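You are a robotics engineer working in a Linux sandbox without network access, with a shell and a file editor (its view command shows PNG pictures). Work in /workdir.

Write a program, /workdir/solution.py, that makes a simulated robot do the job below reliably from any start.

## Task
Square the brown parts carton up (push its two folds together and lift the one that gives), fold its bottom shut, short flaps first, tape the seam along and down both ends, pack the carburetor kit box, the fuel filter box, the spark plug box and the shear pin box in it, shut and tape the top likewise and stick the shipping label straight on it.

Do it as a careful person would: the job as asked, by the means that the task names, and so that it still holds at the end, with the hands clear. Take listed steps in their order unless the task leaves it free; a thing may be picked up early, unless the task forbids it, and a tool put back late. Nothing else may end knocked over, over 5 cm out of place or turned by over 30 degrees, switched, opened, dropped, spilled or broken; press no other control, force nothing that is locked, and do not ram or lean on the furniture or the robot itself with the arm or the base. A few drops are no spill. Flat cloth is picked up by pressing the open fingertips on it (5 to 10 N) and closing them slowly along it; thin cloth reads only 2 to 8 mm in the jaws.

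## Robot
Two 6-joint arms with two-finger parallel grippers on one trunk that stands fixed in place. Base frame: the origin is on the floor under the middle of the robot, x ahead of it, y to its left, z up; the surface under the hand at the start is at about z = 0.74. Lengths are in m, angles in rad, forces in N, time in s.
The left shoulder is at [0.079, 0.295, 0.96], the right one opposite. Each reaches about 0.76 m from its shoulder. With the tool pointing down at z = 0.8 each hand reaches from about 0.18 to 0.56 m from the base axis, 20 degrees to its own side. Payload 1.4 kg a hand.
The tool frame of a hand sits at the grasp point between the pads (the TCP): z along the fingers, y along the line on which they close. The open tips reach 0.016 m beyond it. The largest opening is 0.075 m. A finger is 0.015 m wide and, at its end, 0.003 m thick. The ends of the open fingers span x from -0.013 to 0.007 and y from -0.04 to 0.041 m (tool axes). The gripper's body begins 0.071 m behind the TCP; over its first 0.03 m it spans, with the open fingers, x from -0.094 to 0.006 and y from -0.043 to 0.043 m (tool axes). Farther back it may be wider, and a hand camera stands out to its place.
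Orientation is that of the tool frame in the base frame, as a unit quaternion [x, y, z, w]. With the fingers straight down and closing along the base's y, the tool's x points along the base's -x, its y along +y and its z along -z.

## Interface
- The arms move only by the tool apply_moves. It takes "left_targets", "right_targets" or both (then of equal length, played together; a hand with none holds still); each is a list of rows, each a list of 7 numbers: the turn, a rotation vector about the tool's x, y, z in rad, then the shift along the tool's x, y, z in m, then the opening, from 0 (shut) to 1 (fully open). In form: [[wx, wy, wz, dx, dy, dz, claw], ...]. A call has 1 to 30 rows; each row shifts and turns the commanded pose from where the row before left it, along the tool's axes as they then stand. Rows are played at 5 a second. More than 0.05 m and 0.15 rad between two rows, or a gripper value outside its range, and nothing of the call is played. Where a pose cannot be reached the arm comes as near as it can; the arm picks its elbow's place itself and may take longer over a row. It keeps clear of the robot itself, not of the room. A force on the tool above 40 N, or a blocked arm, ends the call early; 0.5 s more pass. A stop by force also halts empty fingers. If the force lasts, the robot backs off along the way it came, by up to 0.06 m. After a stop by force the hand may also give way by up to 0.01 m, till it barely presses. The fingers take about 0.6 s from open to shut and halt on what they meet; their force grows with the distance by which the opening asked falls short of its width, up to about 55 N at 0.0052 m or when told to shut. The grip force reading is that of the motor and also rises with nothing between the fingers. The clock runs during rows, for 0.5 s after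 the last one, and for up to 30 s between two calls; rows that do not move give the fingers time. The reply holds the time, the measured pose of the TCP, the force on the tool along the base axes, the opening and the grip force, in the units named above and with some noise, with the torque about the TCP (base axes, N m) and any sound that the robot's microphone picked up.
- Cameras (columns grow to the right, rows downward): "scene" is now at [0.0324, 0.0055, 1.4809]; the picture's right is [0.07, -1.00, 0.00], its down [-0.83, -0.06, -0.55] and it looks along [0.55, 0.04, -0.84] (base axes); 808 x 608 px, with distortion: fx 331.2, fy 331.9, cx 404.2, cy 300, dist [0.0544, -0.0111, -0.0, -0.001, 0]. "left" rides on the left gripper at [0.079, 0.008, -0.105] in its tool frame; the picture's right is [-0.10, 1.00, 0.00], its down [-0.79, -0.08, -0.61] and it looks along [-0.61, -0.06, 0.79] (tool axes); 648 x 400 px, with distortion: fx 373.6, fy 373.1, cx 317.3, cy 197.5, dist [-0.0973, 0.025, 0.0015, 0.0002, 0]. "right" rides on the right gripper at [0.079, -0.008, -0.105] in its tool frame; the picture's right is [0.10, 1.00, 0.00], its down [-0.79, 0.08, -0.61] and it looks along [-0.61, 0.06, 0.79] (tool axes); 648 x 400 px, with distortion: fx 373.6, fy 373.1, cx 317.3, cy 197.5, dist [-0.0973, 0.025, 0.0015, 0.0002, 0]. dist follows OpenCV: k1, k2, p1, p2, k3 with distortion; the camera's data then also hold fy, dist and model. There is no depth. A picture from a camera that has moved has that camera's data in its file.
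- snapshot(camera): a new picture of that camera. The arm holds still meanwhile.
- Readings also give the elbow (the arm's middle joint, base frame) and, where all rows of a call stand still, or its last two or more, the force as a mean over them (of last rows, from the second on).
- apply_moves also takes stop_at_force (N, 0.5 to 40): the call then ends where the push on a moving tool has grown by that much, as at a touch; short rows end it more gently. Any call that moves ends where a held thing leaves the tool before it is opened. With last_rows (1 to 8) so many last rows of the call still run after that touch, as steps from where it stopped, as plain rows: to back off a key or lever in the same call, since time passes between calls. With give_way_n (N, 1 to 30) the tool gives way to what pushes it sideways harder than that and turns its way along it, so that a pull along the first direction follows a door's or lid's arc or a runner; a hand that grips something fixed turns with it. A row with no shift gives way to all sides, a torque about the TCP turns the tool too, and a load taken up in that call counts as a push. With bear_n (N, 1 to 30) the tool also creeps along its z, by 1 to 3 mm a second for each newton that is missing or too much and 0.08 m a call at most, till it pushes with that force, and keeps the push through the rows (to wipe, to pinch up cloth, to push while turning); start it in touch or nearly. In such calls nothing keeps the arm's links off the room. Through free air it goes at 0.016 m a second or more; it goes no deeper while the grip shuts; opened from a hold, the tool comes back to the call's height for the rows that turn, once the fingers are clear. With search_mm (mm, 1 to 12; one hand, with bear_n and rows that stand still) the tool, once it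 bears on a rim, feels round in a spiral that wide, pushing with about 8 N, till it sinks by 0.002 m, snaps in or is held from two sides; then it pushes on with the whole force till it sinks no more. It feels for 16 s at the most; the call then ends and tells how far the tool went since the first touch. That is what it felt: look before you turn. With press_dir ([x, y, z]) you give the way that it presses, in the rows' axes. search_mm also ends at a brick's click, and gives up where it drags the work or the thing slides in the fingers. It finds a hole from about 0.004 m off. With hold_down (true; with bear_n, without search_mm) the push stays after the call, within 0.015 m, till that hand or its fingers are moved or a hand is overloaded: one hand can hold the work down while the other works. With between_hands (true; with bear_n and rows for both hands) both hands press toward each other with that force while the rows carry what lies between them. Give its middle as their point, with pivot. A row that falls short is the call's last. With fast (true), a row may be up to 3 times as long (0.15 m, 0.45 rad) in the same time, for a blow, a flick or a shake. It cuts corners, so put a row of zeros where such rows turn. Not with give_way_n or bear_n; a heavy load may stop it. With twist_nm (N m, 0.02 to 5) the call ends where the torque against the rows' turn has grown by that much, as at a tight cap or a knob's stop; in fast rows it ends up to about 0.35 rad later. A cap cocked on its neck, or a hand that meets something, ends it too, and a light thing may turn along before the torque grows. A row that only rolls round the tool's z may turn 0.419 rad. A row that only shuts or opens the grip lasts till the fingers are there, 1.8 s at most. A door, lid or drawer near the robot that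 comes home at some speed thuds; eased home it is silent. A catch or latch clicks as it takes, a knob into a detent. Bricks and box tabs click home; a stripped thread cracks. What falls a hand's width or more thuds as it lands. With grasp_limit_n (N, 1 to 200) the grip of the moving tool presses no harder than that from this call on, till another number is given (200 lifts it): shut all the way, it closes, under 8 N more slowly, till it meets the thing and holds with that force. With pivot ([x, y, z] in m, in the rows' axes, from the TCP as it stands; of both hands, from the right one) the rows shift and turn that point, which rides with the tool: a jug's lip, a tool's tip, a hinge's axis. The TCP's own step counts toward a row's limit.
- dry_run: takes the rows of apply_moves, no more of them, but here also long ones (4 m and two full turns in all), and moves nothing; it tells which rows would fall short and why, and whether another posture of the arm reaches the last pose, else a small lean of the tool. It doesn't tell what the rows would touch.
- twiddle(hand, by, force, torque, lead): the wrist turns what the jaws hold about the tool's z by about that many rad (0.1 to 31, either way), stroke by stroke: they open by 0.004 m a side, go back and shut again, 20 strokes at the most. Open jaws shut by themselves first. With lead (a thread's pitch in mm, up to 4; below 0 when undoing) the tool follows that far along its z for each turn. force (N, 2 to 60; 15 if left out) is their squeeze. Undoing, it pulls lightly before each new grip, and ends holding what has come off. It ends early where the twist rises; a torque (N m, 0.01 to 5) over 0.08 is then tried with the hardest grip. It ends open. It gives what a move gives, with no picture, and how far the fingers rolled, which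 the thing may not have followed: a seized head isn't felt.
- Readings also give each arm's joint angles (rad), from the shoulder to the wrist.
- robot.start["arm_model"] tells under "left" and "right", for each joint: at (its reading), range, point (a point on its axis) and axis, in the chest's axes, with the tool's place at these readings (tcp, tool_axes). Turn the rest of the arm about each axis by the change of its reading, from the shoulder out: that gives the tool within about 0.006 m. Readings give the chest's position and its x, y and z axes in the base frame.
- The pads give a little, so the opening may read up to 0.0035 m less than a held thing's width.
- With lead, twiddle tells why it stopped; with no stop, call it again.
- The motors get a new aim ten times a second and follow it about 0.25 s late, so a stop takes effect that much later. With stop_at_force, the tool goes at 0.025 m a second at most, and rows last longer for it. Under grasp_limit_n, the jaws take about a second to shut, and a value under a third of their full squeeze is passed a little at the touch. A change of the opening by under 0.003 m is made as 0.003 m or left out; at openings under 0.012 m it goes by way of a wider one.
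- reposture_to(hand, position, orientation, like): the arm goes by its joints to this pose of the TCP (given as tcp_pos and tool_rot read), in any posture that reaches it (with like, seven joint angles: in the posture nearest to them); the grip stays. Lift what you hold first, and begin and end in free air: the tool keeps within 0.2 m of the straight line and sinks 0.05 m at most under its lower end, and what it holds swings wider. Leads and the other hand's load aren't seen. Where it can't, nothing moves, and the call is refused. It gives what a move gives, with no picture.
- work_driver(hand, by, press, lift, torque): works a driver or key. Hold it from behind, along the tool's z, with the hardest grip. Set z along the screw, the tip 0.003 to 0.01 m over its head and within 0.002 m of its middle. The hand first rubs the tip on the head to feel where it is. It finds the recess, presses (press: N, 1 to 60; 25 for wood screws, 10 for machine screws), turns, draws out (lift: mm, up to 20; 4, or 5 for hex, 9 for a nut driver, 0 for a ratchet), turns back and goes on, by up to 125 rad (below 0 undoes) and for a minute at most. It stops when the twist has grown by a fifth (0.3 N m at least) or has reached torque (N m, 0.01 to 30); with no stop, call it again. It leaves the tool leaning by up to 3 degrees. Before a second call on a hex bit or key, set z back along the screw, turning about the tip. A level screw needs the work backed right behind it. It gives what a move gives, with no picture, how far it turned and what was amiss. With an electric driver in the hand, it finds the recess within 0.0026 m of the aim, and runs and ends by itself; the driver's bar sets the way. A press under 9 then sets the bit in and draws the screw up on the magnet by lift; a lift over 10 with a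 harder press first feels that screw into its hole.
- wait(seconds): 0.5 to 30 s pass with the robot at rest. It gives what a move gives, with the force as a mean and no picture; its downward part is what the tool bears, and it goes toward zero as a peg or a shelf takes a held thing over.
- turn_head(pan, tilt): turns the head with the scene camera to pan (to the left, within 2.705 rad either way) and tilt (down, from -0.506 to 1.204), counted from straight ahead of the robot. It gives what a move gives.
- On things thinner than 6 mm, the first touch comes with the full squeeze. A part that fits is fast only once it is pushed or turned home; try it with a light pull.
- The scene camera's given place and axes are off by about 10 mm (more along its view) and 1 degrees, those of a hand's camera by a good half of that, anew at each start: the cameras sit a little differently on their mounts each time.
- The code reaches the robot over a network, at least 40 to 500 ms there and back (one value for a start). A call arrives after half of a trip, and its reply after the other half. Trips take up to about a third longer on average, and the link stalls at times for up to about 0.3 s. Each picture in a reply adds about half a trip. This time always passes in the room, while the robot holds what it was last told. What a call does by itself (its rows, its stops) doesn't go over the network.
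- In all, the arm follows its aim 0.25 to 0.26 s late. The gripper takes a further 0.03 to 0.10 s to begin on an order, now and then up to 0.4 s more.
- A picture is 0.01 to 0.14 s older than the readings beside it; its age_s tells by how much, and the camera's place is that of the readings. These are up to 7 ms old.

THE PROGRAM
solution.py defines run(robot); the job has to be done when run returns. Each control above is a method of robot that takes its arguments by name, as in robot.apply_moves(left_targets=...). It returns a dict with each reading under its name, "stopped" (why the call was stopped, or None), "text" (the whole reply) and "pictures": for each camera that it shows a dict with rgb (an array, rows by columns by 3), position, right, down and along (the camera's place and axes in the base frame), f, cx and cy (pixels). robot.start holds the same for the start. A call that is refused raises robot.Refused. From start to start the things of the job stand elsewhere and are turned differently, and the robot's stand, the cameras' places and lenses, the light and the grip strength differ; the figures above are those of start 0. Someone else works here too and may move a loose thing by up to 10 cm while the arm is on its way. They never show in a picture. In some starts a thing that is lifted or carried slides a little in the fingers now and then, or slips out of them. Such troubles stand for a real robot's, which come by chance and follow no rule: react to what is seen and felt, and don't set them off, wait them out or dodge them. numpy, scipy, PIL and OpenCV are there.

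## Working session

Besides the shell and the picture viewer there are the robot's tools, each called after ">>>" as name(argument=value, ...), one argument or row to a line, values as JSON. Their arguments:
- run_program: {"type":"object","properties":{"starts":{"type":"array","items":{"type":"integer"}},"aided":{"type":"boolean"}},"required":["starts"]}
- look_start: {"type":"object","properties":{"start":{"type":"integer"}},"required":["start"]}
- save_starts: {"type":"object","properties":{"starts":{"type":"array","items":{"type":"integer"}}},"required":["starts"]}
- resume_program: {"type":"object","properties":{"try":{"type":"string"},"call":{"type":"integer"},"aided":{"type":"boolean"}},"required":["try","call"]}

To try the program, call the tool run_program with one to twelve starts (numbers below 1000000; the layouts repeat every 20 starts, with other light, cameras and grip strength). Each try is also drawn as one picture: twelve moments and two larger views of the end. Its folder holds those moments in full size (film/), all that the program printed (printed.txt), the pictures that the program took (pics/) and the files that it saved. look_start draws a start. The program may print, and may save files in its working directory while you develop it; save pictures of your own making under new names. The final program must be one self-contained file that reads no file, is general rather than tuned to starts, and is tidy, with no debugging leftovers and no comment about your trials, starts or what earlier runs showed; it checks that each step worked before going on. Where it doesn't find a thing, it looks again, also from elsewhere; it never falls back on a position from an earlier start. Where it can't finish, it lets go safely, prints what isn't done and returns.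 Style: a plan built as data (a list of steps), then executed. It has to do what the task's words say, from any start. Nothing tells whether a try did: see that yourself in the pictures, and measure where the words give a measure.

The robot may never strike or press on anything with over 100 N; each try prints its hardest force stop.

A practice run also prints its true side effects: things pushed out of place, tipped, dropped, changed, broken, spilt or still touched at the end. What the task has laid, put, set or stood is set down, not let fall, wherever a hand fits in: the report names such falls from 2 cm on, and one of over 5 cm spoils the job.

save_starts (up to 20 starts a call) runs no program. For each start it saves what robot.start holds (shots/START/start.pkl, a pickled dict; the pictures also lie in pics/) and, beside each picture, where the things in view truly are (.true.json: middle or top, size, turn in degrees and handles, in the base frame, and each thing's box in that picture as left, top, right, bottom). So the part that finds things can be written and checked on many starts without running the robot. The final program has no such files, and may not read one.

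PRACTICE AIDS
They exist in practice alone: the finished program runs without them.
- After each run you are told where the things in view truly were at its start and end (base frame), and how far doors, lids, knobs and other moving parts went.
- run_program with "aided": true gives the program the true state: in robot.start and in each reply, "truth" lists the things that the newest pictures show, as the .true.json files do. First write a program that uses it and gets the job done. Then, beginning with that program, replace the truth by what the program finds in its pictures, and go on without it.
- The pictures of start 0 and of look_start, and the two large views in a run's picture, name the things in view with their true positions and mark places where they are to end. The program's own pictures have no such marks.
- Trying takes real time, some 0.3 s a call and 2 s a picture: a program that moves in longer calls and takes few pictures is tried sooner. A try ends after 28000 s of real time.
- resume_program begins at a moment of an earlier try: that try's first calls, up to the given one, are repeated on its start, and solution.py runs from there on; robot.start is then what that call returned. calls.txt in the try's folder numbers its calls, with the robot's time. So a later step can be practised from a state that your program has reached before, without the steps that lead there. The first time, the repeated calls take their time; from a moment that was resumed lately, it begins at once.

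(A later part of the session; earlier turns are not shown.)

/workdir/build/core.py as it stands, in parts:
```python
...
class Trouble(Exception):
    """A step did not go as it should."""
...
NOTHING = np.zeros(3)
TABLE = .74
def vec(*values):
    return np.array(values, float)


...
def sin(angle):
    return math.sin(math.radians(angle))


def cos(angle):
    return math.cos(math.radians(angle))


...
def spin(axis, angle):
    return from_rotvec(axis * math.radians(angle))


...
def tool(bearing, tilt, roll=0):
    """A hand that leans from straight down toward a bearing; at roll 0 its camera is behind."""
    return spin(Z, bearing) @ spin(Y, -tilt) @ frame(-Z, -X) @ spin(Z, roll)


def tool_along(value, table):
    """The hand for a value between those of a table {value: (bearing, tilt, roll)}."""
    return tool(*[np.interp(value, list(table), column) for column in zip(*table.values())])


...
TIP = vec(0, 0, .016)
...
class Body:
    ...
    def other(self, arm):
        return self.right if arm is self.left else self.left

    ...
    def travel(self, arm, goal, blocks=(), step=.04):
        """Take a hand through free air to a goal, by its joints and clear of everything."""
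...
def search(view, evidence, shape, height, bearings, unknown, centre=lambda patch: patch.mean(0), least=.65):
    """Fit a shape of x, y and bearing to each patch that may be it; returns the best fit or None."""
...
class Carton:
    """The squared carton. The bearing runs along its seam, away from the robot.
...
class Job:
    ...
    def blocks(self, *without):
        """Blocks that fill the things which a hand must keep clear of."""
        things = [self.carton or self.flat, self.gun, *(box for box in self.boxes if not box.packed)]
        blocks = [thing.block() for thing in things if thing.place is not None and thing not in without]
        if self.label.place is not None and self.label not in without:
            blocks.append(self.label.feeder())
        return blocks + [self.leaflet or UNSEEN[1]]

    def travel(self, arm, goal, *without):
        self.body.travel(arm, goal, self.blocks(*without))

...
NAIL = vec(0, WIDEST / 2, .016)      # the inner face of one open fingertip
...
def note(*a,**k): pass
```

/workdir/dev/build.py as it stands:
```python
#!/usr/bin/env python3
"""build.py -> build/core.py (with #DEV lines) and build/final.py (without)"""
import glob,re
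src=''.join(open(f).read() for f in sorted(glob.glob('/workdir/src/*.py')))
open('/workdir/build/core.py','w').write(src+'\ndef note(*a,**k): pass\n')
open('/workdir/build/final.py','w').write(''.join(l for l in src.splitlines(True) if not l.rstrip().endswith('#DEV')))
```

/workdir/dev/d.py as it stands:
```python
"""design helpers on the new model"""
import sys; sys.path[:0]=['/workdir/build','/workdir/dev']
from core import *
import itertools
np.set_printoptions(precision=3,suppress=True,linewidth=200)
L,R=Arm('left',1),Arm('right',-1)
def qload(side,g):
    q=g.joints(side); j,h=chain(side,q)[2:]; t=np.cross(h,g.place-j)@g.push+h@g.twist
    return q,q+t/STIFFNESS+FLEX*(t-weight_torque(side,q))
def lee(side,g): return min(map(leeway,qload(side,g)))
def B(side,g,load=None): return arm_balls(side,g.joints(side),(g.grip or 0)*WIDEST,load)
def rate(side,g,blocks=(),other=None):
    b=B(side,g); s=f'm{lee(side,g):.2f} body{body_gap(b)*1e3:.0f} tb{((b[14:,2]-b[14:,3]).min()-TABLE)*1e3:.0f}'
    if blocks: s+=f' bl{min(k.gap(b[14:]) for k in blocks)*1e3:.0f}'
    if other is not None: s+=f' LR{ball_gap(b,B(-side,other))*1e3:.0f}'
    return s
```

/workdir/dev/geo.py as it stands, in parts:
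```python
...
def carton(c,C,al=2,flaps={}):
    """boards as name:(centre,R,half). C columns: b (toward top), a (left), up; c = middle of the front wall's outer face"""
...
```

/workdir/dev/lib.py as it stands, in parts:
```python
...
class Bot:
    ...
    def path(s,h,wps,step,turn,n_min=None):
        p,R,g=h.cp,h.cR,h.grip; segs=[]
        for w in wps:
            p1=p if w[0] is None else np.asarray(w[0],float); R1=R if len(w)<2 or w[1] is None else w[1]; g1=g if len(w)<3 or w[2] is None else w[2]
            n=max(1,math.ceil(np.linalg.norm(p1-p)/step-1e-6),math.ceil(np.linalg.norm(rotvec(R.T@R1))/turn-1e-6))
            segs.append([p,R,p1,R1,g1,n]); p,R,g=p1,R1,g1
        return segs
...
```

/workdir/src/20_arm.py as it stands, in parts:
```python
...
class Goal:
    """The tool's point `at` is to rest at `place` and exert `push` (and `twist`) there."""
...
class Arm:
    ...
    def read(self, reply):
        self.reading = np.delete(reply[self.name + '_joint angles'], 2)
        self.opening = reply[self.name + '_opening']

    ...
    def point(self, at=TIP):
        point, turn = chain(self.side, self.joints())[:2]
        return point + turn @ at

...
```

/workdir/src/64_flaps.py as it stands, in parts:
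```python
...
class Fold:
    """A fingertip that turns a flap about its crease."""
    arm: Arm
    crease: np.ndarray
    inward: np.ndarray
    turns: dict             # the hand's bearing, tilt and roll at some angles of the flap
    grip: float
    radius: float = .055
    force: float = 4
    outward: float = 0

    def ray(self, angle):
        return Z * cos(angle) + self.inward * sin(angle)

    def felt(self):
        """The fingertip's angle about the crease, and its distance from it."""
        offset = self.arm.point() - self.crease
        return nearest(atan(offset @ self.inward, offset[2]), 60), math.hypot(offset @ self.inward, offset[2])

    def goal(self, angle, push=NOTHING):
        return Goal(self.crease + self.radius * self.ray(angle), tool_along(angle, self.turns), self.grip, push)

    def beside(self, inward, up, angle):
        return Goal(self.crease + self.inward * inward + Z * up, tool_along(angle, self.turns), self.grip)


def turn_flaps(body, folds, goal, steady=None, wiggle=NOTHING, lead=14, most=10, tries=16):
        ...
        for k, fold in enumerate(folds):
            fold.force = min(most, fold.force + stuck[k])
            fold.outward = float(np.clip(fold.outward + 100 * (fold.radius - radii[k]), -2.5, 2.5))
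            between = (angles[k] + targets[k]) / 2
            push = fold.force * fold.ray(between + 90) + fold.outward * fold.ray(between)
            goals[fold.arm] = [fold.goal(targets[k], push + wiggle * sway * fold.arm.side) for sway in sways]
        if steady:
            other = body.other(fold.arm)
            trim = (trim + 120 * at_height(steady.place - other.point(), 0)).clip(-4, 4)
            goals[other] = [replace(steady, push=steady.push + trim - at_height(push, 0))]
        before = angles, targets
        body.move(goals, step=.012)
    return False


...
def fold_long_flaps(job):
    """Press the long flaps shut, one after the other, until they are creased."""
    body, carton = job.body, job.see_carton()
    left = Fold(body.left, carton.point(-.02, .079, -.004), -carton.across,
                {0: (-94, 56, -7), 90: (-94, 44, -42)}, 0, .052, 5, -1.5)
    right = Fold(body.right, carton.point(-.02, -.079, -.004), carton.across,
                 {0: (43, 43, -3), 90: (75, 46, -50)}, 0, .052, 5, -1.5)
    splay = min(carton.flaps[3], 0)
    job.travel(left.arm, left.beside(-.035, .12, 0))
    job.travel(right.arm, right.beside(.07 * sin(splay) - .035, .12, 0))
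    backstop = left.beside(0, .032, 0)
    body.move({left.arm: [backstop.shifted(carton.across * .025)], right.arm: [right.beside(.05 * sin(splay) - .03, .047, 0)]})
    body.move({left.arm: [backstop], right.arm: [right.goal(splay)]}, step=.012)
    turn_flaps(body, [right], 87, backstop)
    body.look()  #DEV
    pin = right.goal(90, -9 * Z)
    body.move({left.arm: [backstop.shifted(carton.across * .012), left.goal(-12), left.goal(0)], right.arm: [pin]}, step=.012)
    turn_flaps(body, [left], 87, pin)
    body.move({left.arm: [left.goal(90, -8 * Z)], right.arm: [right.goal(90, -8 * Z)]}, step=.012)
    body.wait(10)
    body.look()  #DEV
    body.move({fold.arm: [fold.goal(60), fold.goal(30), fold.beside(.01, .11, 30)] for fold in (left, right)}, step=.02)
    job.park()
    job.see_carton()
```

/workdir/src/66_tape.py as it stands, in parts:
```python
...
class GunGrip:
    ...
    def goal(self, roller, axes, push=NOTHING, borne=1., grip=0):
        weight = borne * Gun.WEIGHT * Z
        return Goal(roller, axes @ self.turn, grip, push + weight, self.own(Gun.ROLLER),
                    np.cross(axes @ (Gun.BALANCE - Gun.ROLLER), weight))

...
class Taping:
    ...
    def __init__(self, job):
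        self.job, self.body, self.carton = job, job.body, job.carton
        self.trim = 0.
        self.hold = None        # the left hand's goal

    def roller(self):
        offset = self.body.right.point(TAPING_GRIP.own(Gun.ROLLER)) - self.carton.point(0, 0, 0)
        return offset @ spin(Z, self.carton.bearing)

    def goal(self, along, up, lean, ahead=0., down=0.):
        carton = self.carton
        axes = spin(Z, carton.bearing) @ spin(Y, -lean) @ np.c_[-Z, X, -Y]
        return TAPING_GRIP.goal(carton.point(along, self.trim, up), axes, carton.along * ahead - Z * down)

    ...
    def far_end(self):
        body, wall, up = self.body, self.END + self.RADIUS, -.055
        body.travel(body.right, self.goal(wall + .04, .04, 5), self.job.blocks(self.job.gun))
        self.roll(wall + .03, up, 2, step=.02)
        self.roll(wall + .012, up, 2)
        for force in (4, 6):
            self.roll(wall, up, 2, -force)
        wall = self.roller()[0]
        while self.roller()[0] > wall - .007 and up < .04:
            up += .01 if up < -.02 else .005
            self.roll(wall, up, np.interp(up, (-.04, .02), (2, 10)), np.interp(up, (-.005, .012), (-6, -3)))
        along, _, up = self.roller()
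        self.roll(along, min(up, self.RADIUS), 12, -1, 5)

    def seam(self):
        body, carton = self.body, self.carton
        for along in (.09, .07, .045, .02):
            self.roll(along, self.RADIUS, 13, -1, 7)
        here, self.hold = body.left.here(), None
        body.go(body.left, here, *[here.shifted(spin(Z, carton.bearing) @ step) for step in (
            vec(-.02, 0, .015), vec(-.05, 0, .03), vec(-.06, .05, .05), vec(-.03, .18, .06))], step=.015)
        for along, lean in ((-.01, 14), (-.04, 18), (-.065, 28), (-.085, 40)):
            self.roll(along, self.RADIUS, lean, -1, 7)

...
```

>>> resume_program(
  try="064_start8",
  call=137,
  aided=true,
)

```text
start 8: the program ran to its end; ended at 411 s after 104 calls; force stops 0; side effects: none; picture: runs/065_start8/film.png
truly, at the start (base frame, m): brown parts carton middle [0.43, 0.015, 0.742], turned -90.0 degrees; carburetor kit box middle [0.516, 0.378, 0.757], turned -5.0 degrees; brown parts carton inside top [0.383, 0.015, 0.818], turned -90.0 degrees; fuel filter box middle [0.53, 0.284, 0.761], turned -42.0 degrees; spark plug box middle [0.313, 0.286, 0.753], turned 172.0 degrees; shear pin box middle [0.327, 0.404, 0.755], turned -26.0 degrees; shipping label middle [0.6, -0.305, 0.815], turned -90.0 degrees; brown parts carton back bottom flap middle [0.339, -0.135, 0.751], turned to 0.0 degrees (shut 90.0, open 0.0); brown parts carton front bottom flap middle [0.339, 0.015, 0.742], turned to 0.0 degrees (shut 90.0, open 0.0); brown parts carton left bottom flap middle [0.343, 0.045, 0.748], turned to 0.0 degrees (shut 90.0, open 0.0); brown parts carton back wall middle [0.43, -0.135, 0.751], turned to 178.0 degrees (shut 90.0, open 0.0); brown parts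 carton left wall middle [0.43, 0.045, 0.748], turned to 2.0 degrees (shut 90.0, open 0.0); brown parts carton left top flap middle [0.517, 0.045, 0.748], turned to 0.0 degrees (shut 90.0, open 0.0); brown parts carton back top flap middle [0.521, -0.135, 0.751], turned to 0.0 degrees (shut 90.0, open 0.0); brown parts carton front top flap middle [0.521, 0.015, 0.742], turned to 0.0 degrees (shut 90.0, open 0.0)
truly, at the end (base frame, m): carburetor kit box middle [0.516, 0.378, 0.757], turned -5.0 degrees; fuel filter box middle [0.53, 0.284, 0.761], turned -42.0 degrees; shear pin box middle [0.327, 0.404, 0.755], turned -26.0 degrees; shipping label middle [0.6, -0.305, 0.815], turned -90.0 degrees; red tape gun middle [0.428, -0.43, 0.769], turned -89.0 degrees
truly, parts that move: brown parts carton back bottom flap turns from 90 (shut) to 0 (open) degrees: 0 at the start, -69.9 to 90.3 on the way, 52.3 at the end; brown parts carton front bottom flap turns from 90 (shut) to 0 (open) degrees: 0 at the start, -3.2 to 11.4 on the way, -1.4 at the end; brown parts carton left bottom flap turns from 90 (shut) to 0 (open) degrees: 0 at the start, 0 to 142.3 on the way, 85.2 at the end; brown parts carton back wall turns from 90 (shut) to 0 (open) degrees: 178 at the start, 45 to 178 on the way, 92.6 at the end; brown parts carton left wall turns from 90 (shut) to 0 (open) degrees: 2 at the start, 2 to 135 on the way, 87.4 at the end; brown parts carton left top flap turns from 90 (shut) to 0 (open) degrees: 0 at the start, -1.1 to 0 on the way, -0.9 at the end; brown parts carton back top flap turns from 90 (shut) to 0 (open) degrees: 0 at the start, -1.5 to 7.5 on the way, 1.1 at the end; brown parts carton front top flap turns from 90 (shut) to 0 (open) degrees: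 0 at the start, -1.6 to 4.2 on the way, 0.9 at the end
done
```

```bash
cd /workdir; dev/lg 065 1 19 190
```

```text
### 065_start8
== 6 long (call 137, t 228)
#138 look scene | C[436,-42,869]y150t90 bbf-24
#139 L 474,68,1042 e-2,2,0 o0 | ftf2 lbf84 lw88 rbf87
#140 R 347,-156,1040 e0,0,-1 o0
#141 L 472,60,947 e1,2,-7 o0 R 354,-144,972 e1,-1,3 o0
#142 L 461,40,948 e4,3,-6 o0 R 364,-122,968 e-3,-3,-1 o0 | bbf-19 rbf86 ftf0 >felt [-29.5] [53] ((5 -15)) [0,0,0]
#143 L 445,28,951 e11,11,-10 o0 R 382,-101,987 e-5,-12,-9 o0 | C[428,-56,869]y152t90 bbf16 fbf3 rbf87 >felt [1126] [66] ((5 -16)) [-430,-391,0]
#144 L 450,27,953 e3,4,-7 o0 R 392,-84,976 e3,-8,4 o0 | C[428,-55,869]y153t90 bbf32 ftf2 >felt [20.6] [58] ((5 -25)) [1087,669,0]
#145 L 459,33,952 e-1,0,-5 o0 R 399,-71,969 e11,0,18 o0 | C[430,-50,869]y153t90 bbf43 ftf4 rbf88 fbf0 >felt [36.9] [59] ((5 -25)) [2.0,1.8,0.0]
#146 L 464,39,950 e-1,-1,-4 o0 R 403,-63,960 e17,7,29 o0 | bbf54 lbf86 >felt [49.1] [59] ((5 -25)) [1.9,2.3,0.0]
#147 L 465,41,949 e0,-2,-3 o0 R 406,-60,950 e21,12,34 o0 | bbf65 lbf87 rbf89 >felt [59.9] [57] ((5 -25)) [1.1,2.0,0.0]
#148 L 464,42,947 e2,-2,-3 o0 R 406,-58,939 e24,16,36 o0 | C[430,-51,869]y153t90 bbf78 ftf3 lbf88 >felt [70.9] [54] ((5 -25)) [0.3,1.4,0.0]
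#149 L 462,43,946 e1,-2,-4 o0 R 405,-59,926 e25,18,36 o0 | C[429,-53,869]y153t90 bbf90 btf2 ftf2 lbf90 rbf90 >felt [85.4] [49] ((5 -25)) [-511,727,0]
#150 look scene
#151 L 461,39,965 e2,1,-8 o0 R 405,-57,925 e35,25,53 o0 >felt [-4.4] [44] ((5 -15)) [0,0,0]
#152 L 443,23,969 e10,10,-6 o0 R 407,-49,925 e21,11,35 o0 >felt [21.5] [51] ((5 -7)) [-95,173,0]
#153 L 443,21,955 e18,18,0 o0 R 408,-49,926 e26,18,41 o0 >felt [31.8] [39] ((5 -6)) [-415,-578,0]
#154 L 442,18,954 e20,22,3 o0 R 407,-51,926 e28,19,43 o0 >felt [36.7] [41] ((5 7)) [-0.8,-1.3,0.0]
#155 L 425,-6,956 e7,6,4 o0 R 398,-57,910 e20,13,29 o0 >felt [57.6] [63] ((5 19)) [-1.1,-1.9,0.0]
#156 L 422,-4,924 e3,4,3 o0 R 399,-58,910 e23,20,34 o0 >felt [87.8] [53] ((5 7)) [-0.4,-1.7,0.0]
#157 L 423,11,885 e0,1,3 o0 R 399,-59,910 e26,20,33 o0
#159 look scene
#160 L 452,29,1031 e-1,1,-1 o0 R 384,-91,1024 e0,1,-7 o0
#161 L 261,500,1029 e1,0,-1 o74
#162 R 264,-499,1026 e4,0,-3 o75
#163 look scene
== 7 turn gun (call 164, t 276)
#165 look scene >find tape gun ([344,-446,769] 3.1 85 100)
#166 R 346,-446,820 e2,-1,2 o60
#167 R 346,-447,781 e2,-1,3 o60
#168 R 347,-447,750 e3,-1,3 o60
#169 R 347,-449,749 e3,-3,2 o22
#170 R 342,-445,786 e-17,4,-15 o22 >gun [0,-1,-3]
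#171 R 401,-335,792 e-12,5,-14 o22
#172 R 404,-336,749 e-1,-2,3 o22
#173 R 407,-335,749 e2,-1,4 o60
#174 R 400,-333,833 e-3,2,-5 o60
#175 R 262,-502,1025 e2,-2,-4 o75
== 8 take gun (call 176, t 297)
#177 look scene
#178 look scene >find tape gun ([401,-333,769] -88.0 80 100)
#179 R 405,-383,820 e2,0,3 o60
#180 R 407,-382,781 e4,0,3 o60
#181 R 406,-382,751 e3,0,4 o60
#182 R 402,-384,749 e0,0,2 o22
#183 R 397,-385,786 e-14,8,-20 o22 >gun [2,12,-4]
== 9 tape (call 184, t 308)
#185 L 338,-63,1018 e0,2,3 o74
#186 L 327,-67,927 e18,-33,47 o75
#187 L 325,-75,928 e19,-44,59 o31 >straddle [-8,-14,2]
#188 look scene
#189 R 575,-150,1138 e6,-2,-43 o22
#190 L 325,-75,928 e19,-44,59 o31 R 569,-148,1061 e-4,0,-25 o22 >roller [151,2,-47] [175,-2,-40] -1m
#191 L 325,-75,928 e19,-44,59 o31 R 555,-144,1045 e-1,-3,-39 o22 >roller [130,-3,-61] [156,-5,-55] 1m
#192 L 325,-74,927 e3,-33,51 o31 R 539,-133,1044 e19,-14,-20 o22 >roller [102,-1,-61] [120,-4,-56] 2m
#193 L 325,-74,927 e-5,-27,46 o31 R 541,-134,1044 e33,-21,-13 o22 >roller [106,-1,-61] [122,-4,-58] 3m
#194 L 326,-73,927 e-5,-27,46 o31 R 535,-132,1055 e40,-25,-10 o22 >roller [104,-1,-51] [120,-3,-47] 3m
#195 L 326,-73,927 e-5,-27,46 o31 R 532,-129,1063 e38,-24,-14 o22 >roller [103,1,-44] [122,-2,-40] 2m
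#196 L 326,-73,927 e-5,-27,46 o31 R 526,-128,1073 e38,-24,-14 o22 >roller [102,-1,-35] [120,-5,-30] 3m
#197 L 326,-73,927 e-5,-27,46 o31 R 523,-125,1083 e38,-24,-15 o22 >roller [102,1,-25] [121,-1,-21] 2m
#198 L 326,-73,927 e-5,-27,46 o31 R 521,-124,1087 e38,-23,-16 o22 >roller [101,1,-21] [119,-1,-16] 2m
#199 L 326,-73,927 e-5,-27,46 o31 R 518,-122,1096 e37,-22,-14 o22 >roller [101,2,-13] [120,0,-9] 1m
#200 L 325,-74,927 e-1,-29,48 o31 R 515,-123,1100 e30,-19,-17 o22 >roller [100,0,-9] [122,-1,-4] 1m
#201 L 325,-74,927 e3,-32,50 o31 R 508,-119,1112 e20,-14,-15 o22 >roller [90,2,3] [112,0,8] -1m
#202 L 325,-75,928 e16,-41,57 o31 R 494,-118,1092 e12,-10,-12 o22 >roller [96,-11,-17] [121,-14,-11] 7m
#203 look scene
#204 L 325,-75,928 e16,-41,57 o31 R 496,-117,1084 e16,-16,-12 o22 >roller [98,-16,-24] [123,-18,-18] 18m
#205 L 325,-75,928 e16,-41,57 o31 R 497,-107,1083 e28,-22,-12 o22 >roller [101,-9,-24] [122,-12,-18] 24m
#206 L 325,-75,928 e15,-41,57 o31 R 489,-98,1091 e38,-28,-5 o22 >roller [103,-3,-15] [121,-5,-10] 27m
#207 L 319,-71,928 e10,-38,58 o31 R 475,-89,1099 e44,-31,4 o22 >roller [96,-1,-5] [120,-6,0] 28m
#208 L 365,105,983 e-2,-1,-5 o30
#209 R 388,-45,1059 e-2,-4,-32 o22 >roller [-56,-13,-43] [126,-80,-39] 36m
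#210 R 349,-20,1050 e-4,-4,-36 o22 >roller [-89,-13,-51] [135,-76,-47] 46m
#211 R 300,9,1036 e-5,-6,-39 o22 >roller [-110,-14,-61] [154,-73,-55] 55m
#212 R 257,41,1028 e-4,-7,-35 o22 >roller [-118,4,-59] [167,-58,-51] 52m
#213 look scene
#214 L 459,-119,952 e3,2,2 o75
#215 L 431,-80,845 e3,0,7 o75
#216 L 431,-80,845 e3,0,7 o75 R 237,52,1030 e-2,-5,-33 o22 >roller [-110,17,-45] [166,-56,-33] 40m
#217 L 431,-80,845 e3,0,7 o75 R 219,52,997 e0,-5,-30 o22 >roller [-121,20,-76] [181,-42,-67] 26m
#218 L 408,-73,839 e7,2,5 o75 R 233,30,993 e-1,-2,-28 o22 >roller [-81,3,-64] [216,-30,-58] 24m
#219 L 402,-74,837 e8,2,1 o75 R 236,22,1042 e-3,0,-37 o22 >roller [-74,-10,-12] [228,-37,-6] 32m
#220 L 407,-71,836 e11,4,0 o75 R 240,27,1037 e-3,-2,-29 o22 >roller [-73,-6,-17] [228,-32,-9] 36m
#221 L 411,-68,833 e15,7,-4 o75 R 243,30,1029 e-3,-2,-25 o22 >roller [-70,-2,-23] [227,-27,-16] 37m
#222 L 416,-65,831 e19,9,-5 o75 R 244,32,1026 e-2,-2,-19 o22 >roller [-69,3,-26] [226,-24,-19] 35m
#223 L 419,-62,826 e18,11,-8 o75 R 261,22,1038 e0,-7,-36 o22 >roller [-68,7,-32] [225,-21,-27] 30m
#224 L 421,-63,826 e19,11,-8 o75 R 276,14,1052 e-4,-1,-41 o22 >roller [-72,13,-33] [219,-22,-28] 21m
#225 L 419,-65,827 e17,8,-7 o75 R 291,2,1069 e-8,4,-42 o22 >roller [-77,21,-29] [217,-24,-27] 7m
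#226 L 424,-77,834 e-3,2,-4 o75 R 227,22,1063 e-1,0,-35 o22 >roller [-152,15,-39] [164,-76,-37] -4m
#227 R 232,6,1168 e-2,3,-41 o22 >roller [-157,2,63] [166,-89,63] -5m
#228 L 450,-19,883 e0,3,-10 o75
#229 look scene | C[289,148,869]y115t90 bbf52 lbf85 lw87 rbf89 btf0 ftf0
== 10 put gun (call 230, t 385)
#231 L 263,503,1031 e3,2,2 o75
#232 R 434,-383,893 e-8,11,-13 o22
#233 R 405,-382,802 e-8,10,-9 o22
#234 R 401,-377,746 e-3,5,1 o22
#235 R 405,-380,747 e1,2,2 o60
#236 R 398,-377,827 e-3,0,-8 o60
#237 R 261,-500,1024 e0,1,-6 o75
#238 look scene
#240 look scene
END done t 411 real 264
```

```bash
cd /workdir; dev/views.py 4 1.2 280,140,600,400 runs/065_start8/v{150,159,163,188,203,213,229,238}*; sed -n '/#15[0-7] /p' runs/065_start8/log.txt | cut -c1-170
```

```text
#150 look scene | C[429,-53,869]y153t90 bbf90 btf2 ftf2 lbf90 rbf90
#151 L 461,39,965 e2,1,-8 o0 R 405,-57,925 e35,25,53 o0   | C[430,-51,869]y153t90 bbf90 ftf3 lbf90 rbf90
#152 L 443,23,969 e10,10,-6 o0 R 407,-49,925 e21,11,35 o0   | C[427,-56,869]y153t90 bbf90 btf6 fbf6 lbf90 rbf90
#153 L 443,21,955 e18,18,0 o0 R 408,-49,926 e26,18,41 o0   | C[426,-57,869]y153t90 bbf90 btf6 fbf9 lbf90 rbf90
#154 L 442,18,954 e20,22,3 o0 R 407,-51,926 e28,19,43 o0   | C[426,-59,868]y153t90 bbf90 btf8 fbf11 lbf90 rbf90
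#155 L 425,-6,956 e7,6,4 o0 R 398,-57,910 e20,13,29 o0   | C[407,-88,869]y156t90 bbf90 btf3 fbf4 ftf-2 lbf90 rbf90
#156 L 422,-4,924 e3,4,3 o0 R 399,-58,910 e23,20,34 o0   | C[406,-90,869]y156t90 bbf90 btf4 fbf2 ftf-2 lbf90 rbf90
#157 L 423,11,885 e0,1,3 o0 R 399,-59,910 e26,20,33 o0   | C[406,-90,869]y156t90 bbf90 btf4 ftf-2 lbf90 rbf90
```

View /workdir/pics/a.png

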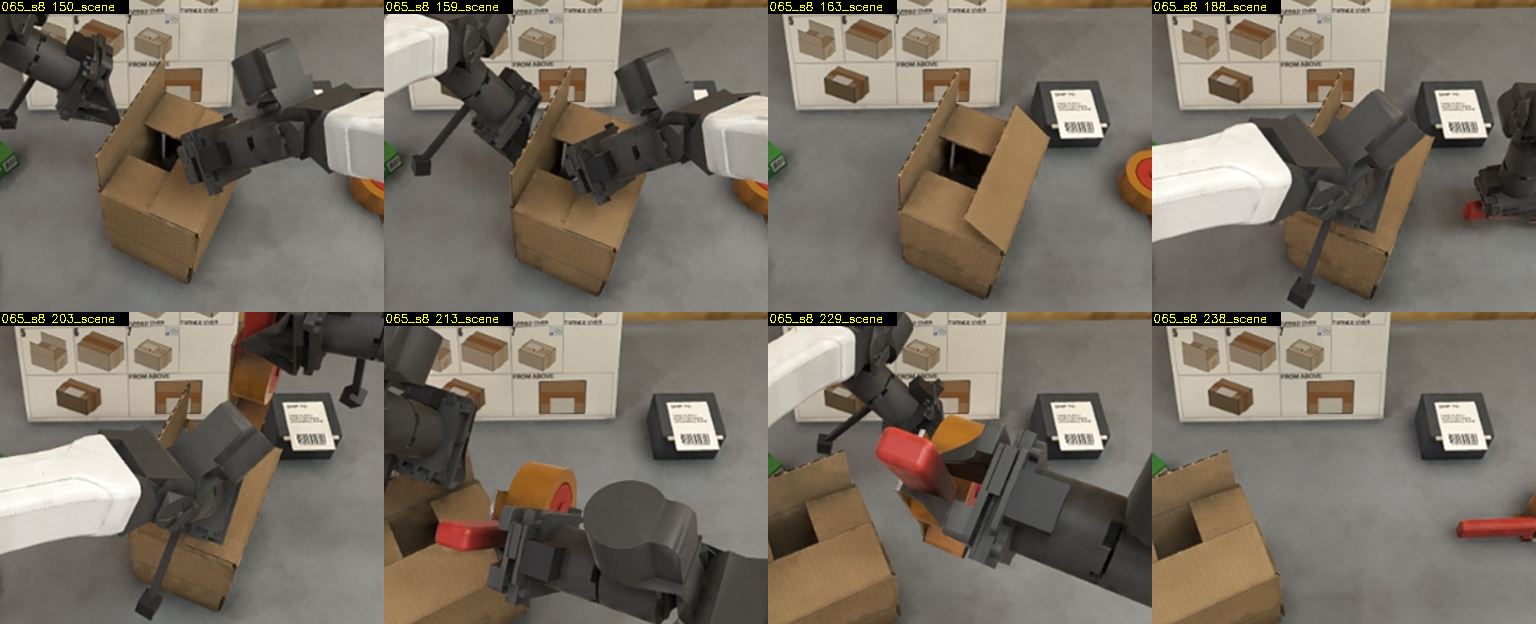

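```bash
cd /workdir; python3 - <<'E'
import sys; sys.path.insert(0,'/workdir/dev')
from d import *
for q in (0,2):
  for pl,b in (((.41,-.04),-35),((.43,-.05),-27),((.39,-.02),-42)):
    c=Carton(vec(*pl,TABLE),b,np.zeros(4),q); cr=c.point(-.02,-.079,-.004)
    for hb,roll in ((90,-90),(90,90),(80,-80)):
        T=tool(b+hb,45,roll); at=vec(0,np.sign(T[2,1])*.0375,.016); o=[]
        for a in (-25,0,45,90):
            ray=Z*cos(a)+c.across*sin(a); F=7*(Z*cos(a+90)+c.across*sin(a+90))+(c.across*6 if a==90 else 0)
            g=Goal(cr+ray*.055,T,1,F,at); lg=Goal(c.point(-.02,.079,-.004)+(Z*.03 if a<90 else -c.across*.055),tool(-94,56,-7) if a<90 else tool(-94,44,-42),0)
            o.append(rate(-1,g,other=lg))
        print(q,b,hb,roll,' | '.join(o),rate(1,lg))
E
```

```text
0 -35 90 -90 m0.13 body103 tb178 LR175 | m0.18 body114 tb178 LR153 | m0.25 body113 tb178 LR112 | m0.27 body94 tb178 LR39 m0.74 body215 tb178
0 -35 90 90 m0.63 body146 tb178 LR175 | m0.69 body159 tb178 LR153 | m0.72 body168 tb178 LR112 | m0.67 body142 tb178 LR39 m0.74 body215 tb178
0 -35 80 -80 m0.47 body110 tb178 LR175 | m0.55 body119 tb178 LR153 | m0.59 body116 tb178 LR112 | m0.54 body93 tb178 LR39 m0.74 body215 tb178
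0 -27 90 -90 m-0.22 body124 tb178 LR175 | m-0.14 body134 tb178 LR153 | m-0.02 body135 tb178 LR113 | m0.02 body120 tb178 LR39 m0.70 body229 tb178
0 -27 90 90 m0.78 body181 tb178 LR175 | m0.86 body193 tb178 LR153 | m0.90 body187 tb178 LR113 | m0.84 body158 tb178 LR39 m0.70 body229 tb178
0 -27 80 -80 m0.25 body124 tb178 LR176 | m0.31 body134 tb178 LR153 | m0.41 body132 tb178 LR113 | m0.44 body112 tb178 LR39 m0.70 body229 tb178
0 -42 90 -90 m0.44 body94 tb178 LR174 | m0.49 body102 tb178 LR152 | m0.51 body98 tb178 LR111 | m0.51 body74 tb178 LR38 m0.77 body202 tb178
0 -42 90 90 m0.50 body119 tb178 LR174 | m0.57 body133 tb178 LR152 | m0.61 body141 tb178 LR111 | m0.56 body130 tb178 LR38 m0.77 body202 tb178
0 -42 80 -80 m0.52 body98 tb178 LR174 | m0.59 body110 tb178 LR152 | m0.65 body105 tb178 LR111 | m0.60 body78 tb178 LR38 m0.77 body202 tb178
2 -35 90 -90 m0.13 body45 tb165 LR175 | m0.18 body58 tb170 LR153 | m0.25 body71 tb154 LR112 | m0.27 body76 tb115 LR39 m0.85 body186 tb143
2 -35 90 90 m0.43 body104 tb165 LR175 | m0.49 body113 tb170 LR153 | m0.56 body109 tb154 LR112 | m0.56 body85 tb115 LR39 m0.85 body186 tb143
2 -35 80 -80 m0.24 body45 tb168 LR175 | m0.32 body58 tb173 LR153 | m0.42 body67 tb157 LR112 | m0.42 body68 tb118 LR39 m0.85 body186 tb143
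2 -27 90 -90 m-0.22 body78 tb165 LR175 | m-0.14 body90 tb170 LR153 | m-0.02 body102 tb154 LR113 | m0.02 body105 tb115 LR39 m0.85 body201 tb143
2 -27 90 90 m0.67 body120 tb165 LR175 | m0.71 body130 tb170 LR153 | m0.75 body128 tb154 LR113 | m0.74 body108 tb115 LR39 m0.85 body201 tb143
2 -27 80 -80 m0.25 body70 tb168 LR176 | m0.31 body82 tb173 LR153 | m0.41 body91 tb157 LR113 | m0.44 body91 tb118 LR39 m0.85 body201 tb143
2 -42 90 -90 m0.21 body24 tb165 LR174 | m0.29 body36 tb170 LR152 | m0.39 body46 tb154 LR111 | m0.39 body51 tb115 LR38 m0.84 body171 tb143
2 -42 90 90 m0.28 body73 tb165 LR174 | m0.36 body89 tb170 LR152 | m0.45 body96 tb154 LR111 | m0.45 body67 tb115 LR38 m0.84 body171 tb143
2 -42 80 -80 m0.29 body33 tb168 LR174 | m0.38 body43 tb173 LR152 | m0.48 body48 tb157 LR111 | m0.48 body47 tb118 LR38 m0.84 body171 tb143
```

```bash
cd /workdir; python3 - <<'E'
p='src/64_flaps.py'; s=open(p).read()
s=s.replace('''    outward: float = 0

''','''    outward: float = 0
    at: np.ndarray = field(default_factory=TIP.copy)

''').replace("offset = self.arm.point() - self.crease","offset = self.arm.point(self.at) - self.crease")
s=s.replace("tool_along(angle, self.turns), self.grip, push)","tool_along(angle, self.turns), self.grip, push, self.at)")
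s=s.replace("Z * up, tool_along(angle, self.turns), self.grip)","Z * up, tool_along(angle, self.turns), self.grip, at=self.at)")
s=s.replace("steady.place - other.point()","steady.place - other.point(steady.at)")
s=s.replace('''{0: (-94, 56, -7), 90: (-94, 44, -42)}, 0, .052, 5, -1.5)''','''{0: (-94, 52, -7), 90: (-94, 44, -42)}, 0, .058, 6, 1)''')
s=s.replace('''                 {0: (43, 43, -3), 90: (75, 46, -50)}, 0, .052, 5, -1.5)''','''                 {0: (carton.bearing + 90, 45, 90)}, 1, .053, 5, -1, NAIL * (1, -1, 1))''')
s=s.replace("pin = right.goal(90, -9 * Z)","pin = right.goal(90, -8 * Z)")
open(p,'w').write(s)
p='src/66_tape.py'; s=open(p).read()
s=s.replace('''        self.trim = 0.
''','''        self.trim = 0.          # added across to the commands, to keep the roller on the seam
        self.bias = NOTHING     # what the roller's place reads too much, as found by touch
''').replace("return offset @ spin(Z, self.carton.bearing)","return offset @ spin(Z, self.carton.bearing) - self.bias")
s=s.replace("carton.point(along, self.trim, up), axes","carton.point(*(self.bias + (along, self.trim, up))), axes")
a=s.index("        body.travel(body.right, self.goal(wall + .04"); b=s.index("    def seam(")
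s=s[:a]+'''        body.travel(body.right, self.goal(wall + .035, .04, 5), self.job.blocks(self.job.gun))
        self.roll(wall + .03, up, 2, step=.02)
        for along in np.arange(wall + .005, wall - .07, -.012):
            self.roll(along, up, 2)
            if self.roller()[0] - along > .016:
                break
        else:
            raise Trouble('the roller does not meet the far end of the carton')
        self.bias = vec(self.roller()[0] - wall, 0, 0)
        self.roll(wall, up, 2, -6)
        self.bias = self.bias + vec(self.roller()[0] - wall, 0, 0)
        while self.roller()[0] > wall - .015:
            up += .01 if up < -.02 else .005
            if up > .04:
                raise Trouble('the roller does not get over the far edge of the carton')
            self.roll(wall, up, np.interp(up, (-.04, .02), (2, 10)), np.interp(up, (-.005, .012), (-6, -4.5)))
        self.roll(self.roller()[0], self.RADIUS, 12, -1, 7)
        if abs(self.roller()[2] - self.RADIUS) > .02:
            raise Trouble('the roller is not on top of the carton')
        self.bias = self.bias + vec(0, 0, self.roller()[2] - self.RADIUS)
        note('bias', self.bias)  #DEV

'''+s[b:]
open(p,'w').write(s)
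p='src/64_flaps.py'; s=open(p).read()
s=s.rstrip()+'''
    if job.carton.flaps[2:].min() < 30:
        raise Trouble('a long flap is not creased')


'''
open(p,'w').write(s)
p='dev/lg'; s=open(p).read()
s=s.replace("            if cur and 'C' in cur and ('lw' in cur or 'lw' not in last): st=","            if 'C' in cur and len(cur)>=len(last)-2-9*(k<5 or len(cur)>3): st=")
s=s.replace("        if l.startswith('    ') and out","        m=re.search(r'L \\S+ \\S+ o\\d+ (?=R)',l)\n        if m:\n            if m.group()==globals().get('pl'): l=l.replace(pl,'')\n            pl=m.group()\n        if l.startswith('    ') and out")
open(p,'w').write(s)
E
python3 dev/build.py; python3 -c "
import sys; sys.path.insert(0,'dev')
from d import *
print(tool(55,45,90)[2])"; python3 dev/dry.py 8 6 7
```

```text
[-0.     0.707 -0.707]
8 long Trouble('a long flap is not creased') fold_long_flaps:1305 < <module>:33
```

```bash
cd /workdir; sed -i 's/NAIL \* (1, -1, 1))/NAIL)/' src/64_flaps.py; python3 dev/build.py
```

```text
(no output)
```

>>> resume_program(
  try="064_start8",
  call=137,
  aided=true,
)

```text
start 8: the program ran to its end; ended at 380 s after 98 calls; force stops 0; side effects: parcel front bottom is still touched; parcel gun is still touched; picture: runs/066_start8/film.png
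truly, at the start (base frame, m): brown parts carton middle [0.43, 0.015, 0.742], turned -90.0 degrees; carburetor kit box middle [0.516, 0.378, 0.757], turned -5.0 degrees; brown parts carton inside top [0.383, 0.015, 0.818], turned -90.0 degrees; fuel filter box middle [0.53, 0.284, 0.761], turned -42.0 degrees; spark plug box middle [0.313, 0.286, 0.753], turned 172.0 degrees; shear pin box middle [0.327, 0.404, 0.755], turned -26.0 degrees; shipping label middle [0.6, -0.305, 0.815], turned -90.0 degrees; brown parts carton back bottom flap middle [0.339, -0.135, 0.751], turned to 0.0 degrees (shut 90.0, open 0.0); brown parts carton front bottom flap middle [0.339, 0.015, 0.742], turned to 0.0 degrees (shut 90.0, open 0.0); brown parts carton left bottom flap middle [0.343, 0.045, 0.748], turned to 0.0 degrees (shut 90.0, open 0.0); brown parts carton back wall middle [0.43, -0.135, 0.751], turned to 178.0 degrees (shut 90.0, open 0.0); brown parts carton left wall middle [0.43, 0.045, 0.748], turned to 2.0 degrees (shut 90.0, open 0.0); brown parts carton left top flap middle [0.517, 0.045, 0.748], turned to 0.0 degrees (shut 90.0, open 0.0); brown parts carton back top flap middle [0.521, -0.135, 0.751], turned to 0.0 degrees (shut 90.0, open 0.0); brown parts carton front top flap middle [0.521, 0.015, 0.742], turned to 0.0 degrees (shut 90.0, open 0.0)
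truly, at the end (base frame, m): carburetor kit box middle [0.516, 0.378, 0.757], turned -5.0 degrees; fuel filter box middle [0.53, 0.284, 0.761], turned -42.0 degrees; shear pin box middle [0.327, 0.404, 0.755], turned -26.0 degrees; red tape gun middle [0.267, 0.068, 1.023], turned -34.0 degrees; carton leaflet middle [0.779, 0.03, 0.873], turned -90.0 degrees
truly, parts that move: brown parts carton back bottom flap turns from 90 (shut) to 0 (open) degrees: 0 at the start, -23.6 to 90.3 on the way, 90.3 at the end; brown parts carton front bottom flap turns from 90 (shut) to 0 (open) degrees: 0 at the start, -1.4 to 90.3 on the way, 90.3 at the end; brown parts carton left bottom flap turns from 90 (shut) to 0 (open) degrees: 0 at the start, 0 to 90.1 on the way, 90 at the end; brown parts carton back wall turns from 90 (shut) to 0 (open) degrees: 178 at the start, 91.4 to 178 on the way, 91.8 at the end; brown parts carton left wall turns from 90 (shut) to 0 (open) degrees: 2 at the start, 2 to 88.6 on the way, 88.2 at the end; brown parts carton left top flap turns from 90 (shut) to 0 (open) degrees: 0 at the start, -1.1 to 0 on the way, -1.1 at the end; brown parts carton back top flap turns from 90 (shut) to 0 (open) degrees: 0 at the start, -0.5 to 2.2 on the way, 1.2 at the end; brown parts carton front top flap turns from 90 (shut) to 0 (open) degrees: 0 at the start, 0 to 4.6 on the way, 0.5 at the end
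FAIL 9 tape: Trouble('a move ended early (stopped in row 2 (left hand): the arm was blocked (hand on something outside); the commanded pose is now the measured one)')
```

```bash
cd /workdir; dev/lg 066 6 6 170; dev/lg 066 9 9 150
```

```text
### 066_start8
== 6 long (call 137, t 228)
#138 look scene
#139 L 475,69,1041 e0,2,-1 o0 | ftf2 lbf84 lw88 rbf87
#140 R 334,-179,1012 e0,-1,-3 o75
#141 L 471,60,958 e1,2,4 o0 R 341,-168,945 e1,-1,3 o75
#142 L 460,38,947 e2,2,-7 o0 R 351,-142,942 e-3,0,-2 o75 | C[432,-44,869]y151t90 rbf86 ftf0 >felt [-26.6] [52] ((5 -10)) [0,0,0]
#143 L 449,30,949 e13,14,-11 o0 R 361,-130,951 e-8,-7,-11 o75 | C[430,-56,871]y151t88 fbf3 bbf0 >felt [-9.0] [57] ((5 -9)) [-232,-202,0]
#144 L 452,29,953 e9,9,-7 o0 R 368,-116,950 e-6,-3,-4 o75 | C[430,-52,869]y150t90 bbf17 fbf4 rbf87 >felt [7.5] [56] ((5 -13)) [825,526,0]
#145 L 457,31,952 e6,6,-5 o0 R 372,-106,942 e-5,-2,2 o75 | C[432,-48,869]y150t90 bbf27 ftf2 >felt [21.6] [50] ((5 -15)) [1.5,1.4,0.0]
#146 L 459,36,951 e4,5,-5 o0 R 379,-97,938 e-1,1,9 o75 | C[434,-45,869]y149t90 bbf36 ftf3 lw89 >felt [35.0] [52] ((5 -13)) [1.6,2.0,0.0]
#147 L 460,39,950 e4,4,-4 o0 R 384,-88,932 e3,4,18 o75 | C[436,-42,869]y149t90 bbf44 ftf5 lbf85 rbf88 >felt [46.4] [54] ((5 -11)) [1.4,2.1,0.0]
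#148 L 463,40,950 e4,2,-3 o0 R 387,-83,927 e7,7,26 o75 | bbf53 fbf3 lbf86 >felt [54.8] [55] ((5 -13)) [1.1,1.8,0.0]
#149 L 461,41,949 e3,1,-4 o0 R 389,-79,920 e11,12,30 o75 | bbf62 fbf2 lbf87 rbf89 >felt [62.8] [56] ((5 -15)) [0.5,1.4,0.0]
#150 L 461,41,948 e3,0,-3 o0 R 391,-76,912 e14,14,32 o75 | bbf73 lbf88 ftf0 >felt [71.6] [56] ((5 -17)) [58,905,0]
#151 L 457,43,946 e-1,0,-4 o0 R 391,-76,904 e17,17,34 o75 | C[435,-43,869]y149t90 bbf84 lbf89 fbf0 >felt [80.0] [54] ((5 -20)) [-383,401,0]
#152 L 459,42,948 e-2,1,-3 o0 R 390,-77,898 e18,17,33 o75 | C[434,-44,869]y149t90 bbf90 btf2 lbf90 rbf90 >felt [86.4] [53] ((5 -21)) [-360,-353,0]
#153 look scene | lw0
#154 L 460,37,975 e2,1,-4 o0 R 390,-76,899 e24,22,44 o75 | fbf2 >felt [-1.4] [54] ((6 10)) [0,0,0]
#155 L 451,20,987 e22,18,-4 o0 R 390,-76,897 e6,10,29 o75 | fbf16 btf0 >felt [15.0] [68] ((6 14)) [184,-184,0]
#156 L 442,7,982 e21,13,10 o0 R 390,-75,897 e5,12,30 o75 | fbf28 >felt [29.1] [69] ((6 5)) [469,-354,0]
#157 L 437,-2,974 e17,6,23 o0 R 390,-76,897 e7,15,33 o75 | fbf40 >felt [39.8] [68] ((6 -6)) [753,-568,0]
#158 L 433,-10,964 e11,-4,29 o0 R 390,-76,898 e9,20,36 o75 | fbf53 >felt [51.4] [67] ((6 -16)) [965,-724,0]
#159 L 431,-13,952 e6,-12,35 o0 R 391,-76,899 e14,24,41 o75 | C[435,-43,869]y149t90 fbf64 >felt [61.6] [64] ((6 -25)) [1176,-920,0]
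#160 L 430,-15,940 e3,-15,34 o0 R 392,-76,899 e18,27,44 o75 | fbf76 ftf3 >felt [72.9] [61] ((6 -25)) [1217,-1070,0]
#161 L 429,-16,926 e-1,-19,33 o0 R 392,-76,899 e21,30,47 o75 | fbf89 >felt [86.2] [60] ((6 -25)) [1228,-1204,0]
#162 L 429,-17,925 e6,-18,40 o0 R 391,-74,899 e24,23,44 o75 | fbf90
#164 look scene | ftf0
#165 L 452,29,1032 e-1,0,0 o0 R 370,-113,998 e0,1,-7 o75 | C[434,-43,869]y149t90 bbf53 fbf53 lbf88 rbf88
#166 L 261,501,1028 e1,1,-1 o74
#167 R 263,-498,1024 e3,2,-6 o75
#168 look scene
FAIL 9 tape: Trouble('a move ended early (stopped in row 2 (left hand): the arm was blocked (hand on something outside); the commanded pose is now the measured one)')
@ play:580 < move:597 < roll:1433 < near_end:1497 < tape:1520
END FAIL 9 tape: Trouble('a move ended early (stopped in row 2 (left hand): the arm was blocked (hand on something outside); the commanded pose is now the measured one)')
### 066_start8
== 9 tape (call 189, t 310)
#190 L 371,-3,1013 e-2,4,-2 o74
#191 L 370,-4,930 e30,-28,49 o74 | C[434,-44,869]y149t90 bbf88 btf2 fbf88 lbf90 rbf90
#192 L 372,-4,928 e35,-32,58 o31 | C[433,-46,869]y149t90 bbf90 fbf90 >straddle [-4,2,3]
#193 look scene
#194 R 597,-112,1134 e5,0,-55 o22
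#195 L 372,-3,928 e35,-32,58 o31 R 595,-111,1062 e-5,2,-31 o22 >roller [148,3,-46] [172,10,-40] -2m
#196 R 576,-104,1047 e-1,-1,-44 o22 >roller [124,-3,-60] [151,0,-55] 0m
#197 R 567,-95,1046 e-1,-1,-45 o22 >roller [113,-2,-61] [138,3,-55] 1m
#198 R 557,-87,1047 e-1,0,-46 o22 >roller [100,1,-61] [127,6,-55] 0m
#199 R 549,-85,1048 e1,-3,-44 o22 >roller [93,0,-59] [120,4,-53] 0m
#200 R 545,-84,1053 e5,-7,-39 o22 >roller [95,1,-56] [122,4,-50] -0m
#201 R 540,-83,1056 e9,-11,-36 o22 >roller [97,1,-53] [121,5,-47] -1m
#202 L 372,-1,927 e11,-12,43 o31 R 550,-89,1061 e33,-28,-1 o22 heard: rip >roller [128,2,-47] [120,6,-44] -2m
#203 L 372,-1,927 e11,-11,43 o31 R 553,-92,1062 e31,-26,-9 o22 >roller [122,-2,-46] [120,0,-42] -1m
#204 L 372,-1,927 e11,-12,43 o31 R 554,-91,1068 e34,-28,-14 o22 heard: rip >roller [121,-3,-39] [120,-1,-35] 1m
#205 L 372,-1,927 e11,-11,43 o31 R 555,-91,1070 e37,-31,-23 o22 >roller [121,-3,-38] [119,-2,-33] 4m
#206 L 372,-1,927 e11,-12,43 o31 R 552,-85,1080 e37,-30,-24 o22 >roller [120,1,-28] [121,5,-24] 3m
#207 R 550,-85,1086 e37,-30,-24 o22 >roller [121,-2,-23] [121,0,-19] 4m
#208 R 548,-82,1091 e36,-29,-24 o22 heard: rip >roller [120,0,-18] [120,3,-13] 4m
#209 L 372,-1,927 e13,-13,45 o31 R 546,-80,1095 e33,-27,-28 o22 >roller [120,0,-14] [120,2,-10] 4m
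#210 L 372,-1,927 e15,-14,46 o31 R 543,-78,1102 e30,-24,-28 o22 >roller [119,1,-6] [118,4,-2] 3m
#211 L 372,-2,928 e17,-16,47 o31 R 527,-67,1118 e16,-12,-21 o22 heard: rip >roller [94,6,10] [97,8,14] -2m
#212 L 372,-3,928 e32,-28,56 o31 R 493,-52,1119 e-1,5,23 o22 >roller [65,-2,10] [70,3,14] -0m >bias [-19,0,-3]
#213 look scene
#214 R 489,-49,1119 e1,3,27 o22 >roller [64,0,13] [72,4,14] -1m
#215 R 481,-44,1119 e8,-1,27 o22 >roller [64,1,13] [68,5,14] -1m
#216 R 460,-33,1120 e9,-1,27 o22 heard: rip >roller [44,0,13] [47,4,14] -2m
#217 R 439,-19,1119 e10,0,27 o22 heard: rip >roller [19,2,13] [26,6,14] -3m
#218 L 439,166,987 e0,0,-1 o30
#219 R 409,-2,1119 e8,2,29 o22 heard: rip >roller [-13,0,13] [-8,4,14] -3m
#220 R 372,19,1118 e8,2,29 o22 heard: rip >roller [-45,0,13] [-40,4,13] -3m
#221 R 323,49,1111 e8,2,28 o22 heard: rip >roller [-72,1,12] [-67,4,13] -4m
#222 R 275,76,1094 e6,0,21 o22 heard: rip, rip >roller [-94,-2,9] [-90,5,13] -3m
#223 look scene
#224 L 486,-72,942 e1,2,-8 o75
#225 L 490,-76,926 e24,-31,77 o75
#226 L 490,-76,925 e24,-31,77 o75 R 250,90,1077 e3,-1,7 o22 >roller [-98,-5,7] [-97,2,12] 1m
#227 L 490,-76,926 e24,-31,77 o75 R 249,94,1075 e5,-4,10 o22 >roller [-100,-2,7] [-97,3,13] 2m
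#228 R 245,97,1075 e5,-5,5 o22 >roller [-102,-1,8] [-100,5,12] 3m
#229 R 242,100,1074 e5,-6,-4 o22 >roller [-106,0,8] [-103,5,13] 4m
#230 L 489,-76,926 e24,-31,77 o75 R 235,105,1071 e2,-4,-12 o22 >roller [-115,2,5] [-113,8,11] 2m
#231 R 227,108,1055 e0,-2,-26 o22 >roller [-128,-6,-14] [-125,3,-7] 6m
#232 L 490,-78,926 e46,-38,81 o75 R 231,113,1056 e-22,21,-22 o22 heard: rip >roller [-127,8,-14] [-122,15,-4] 1m
#233 L 494,-82,936 e56,-42,90 o75 R 220,115,1031 e-33,34,-37 o22 stopped in row 2 (left hand): the arm was blocked (hand on something outside); the co
FAIL 9 tape: Trouble('a move ended early (stopped in row 2 (left hand): the arm was blocked (hand on something outside); the commanded pose is now the
@ play:580 < move:597 < roll:1433 < near_end:1497 < tape:1520
#234 look scene
END FAIL 9 tape: Trouble('a move ended early (stopped in row 2 (left hand): the arm was blocked (hand on something outside); the commanded pose is now
```

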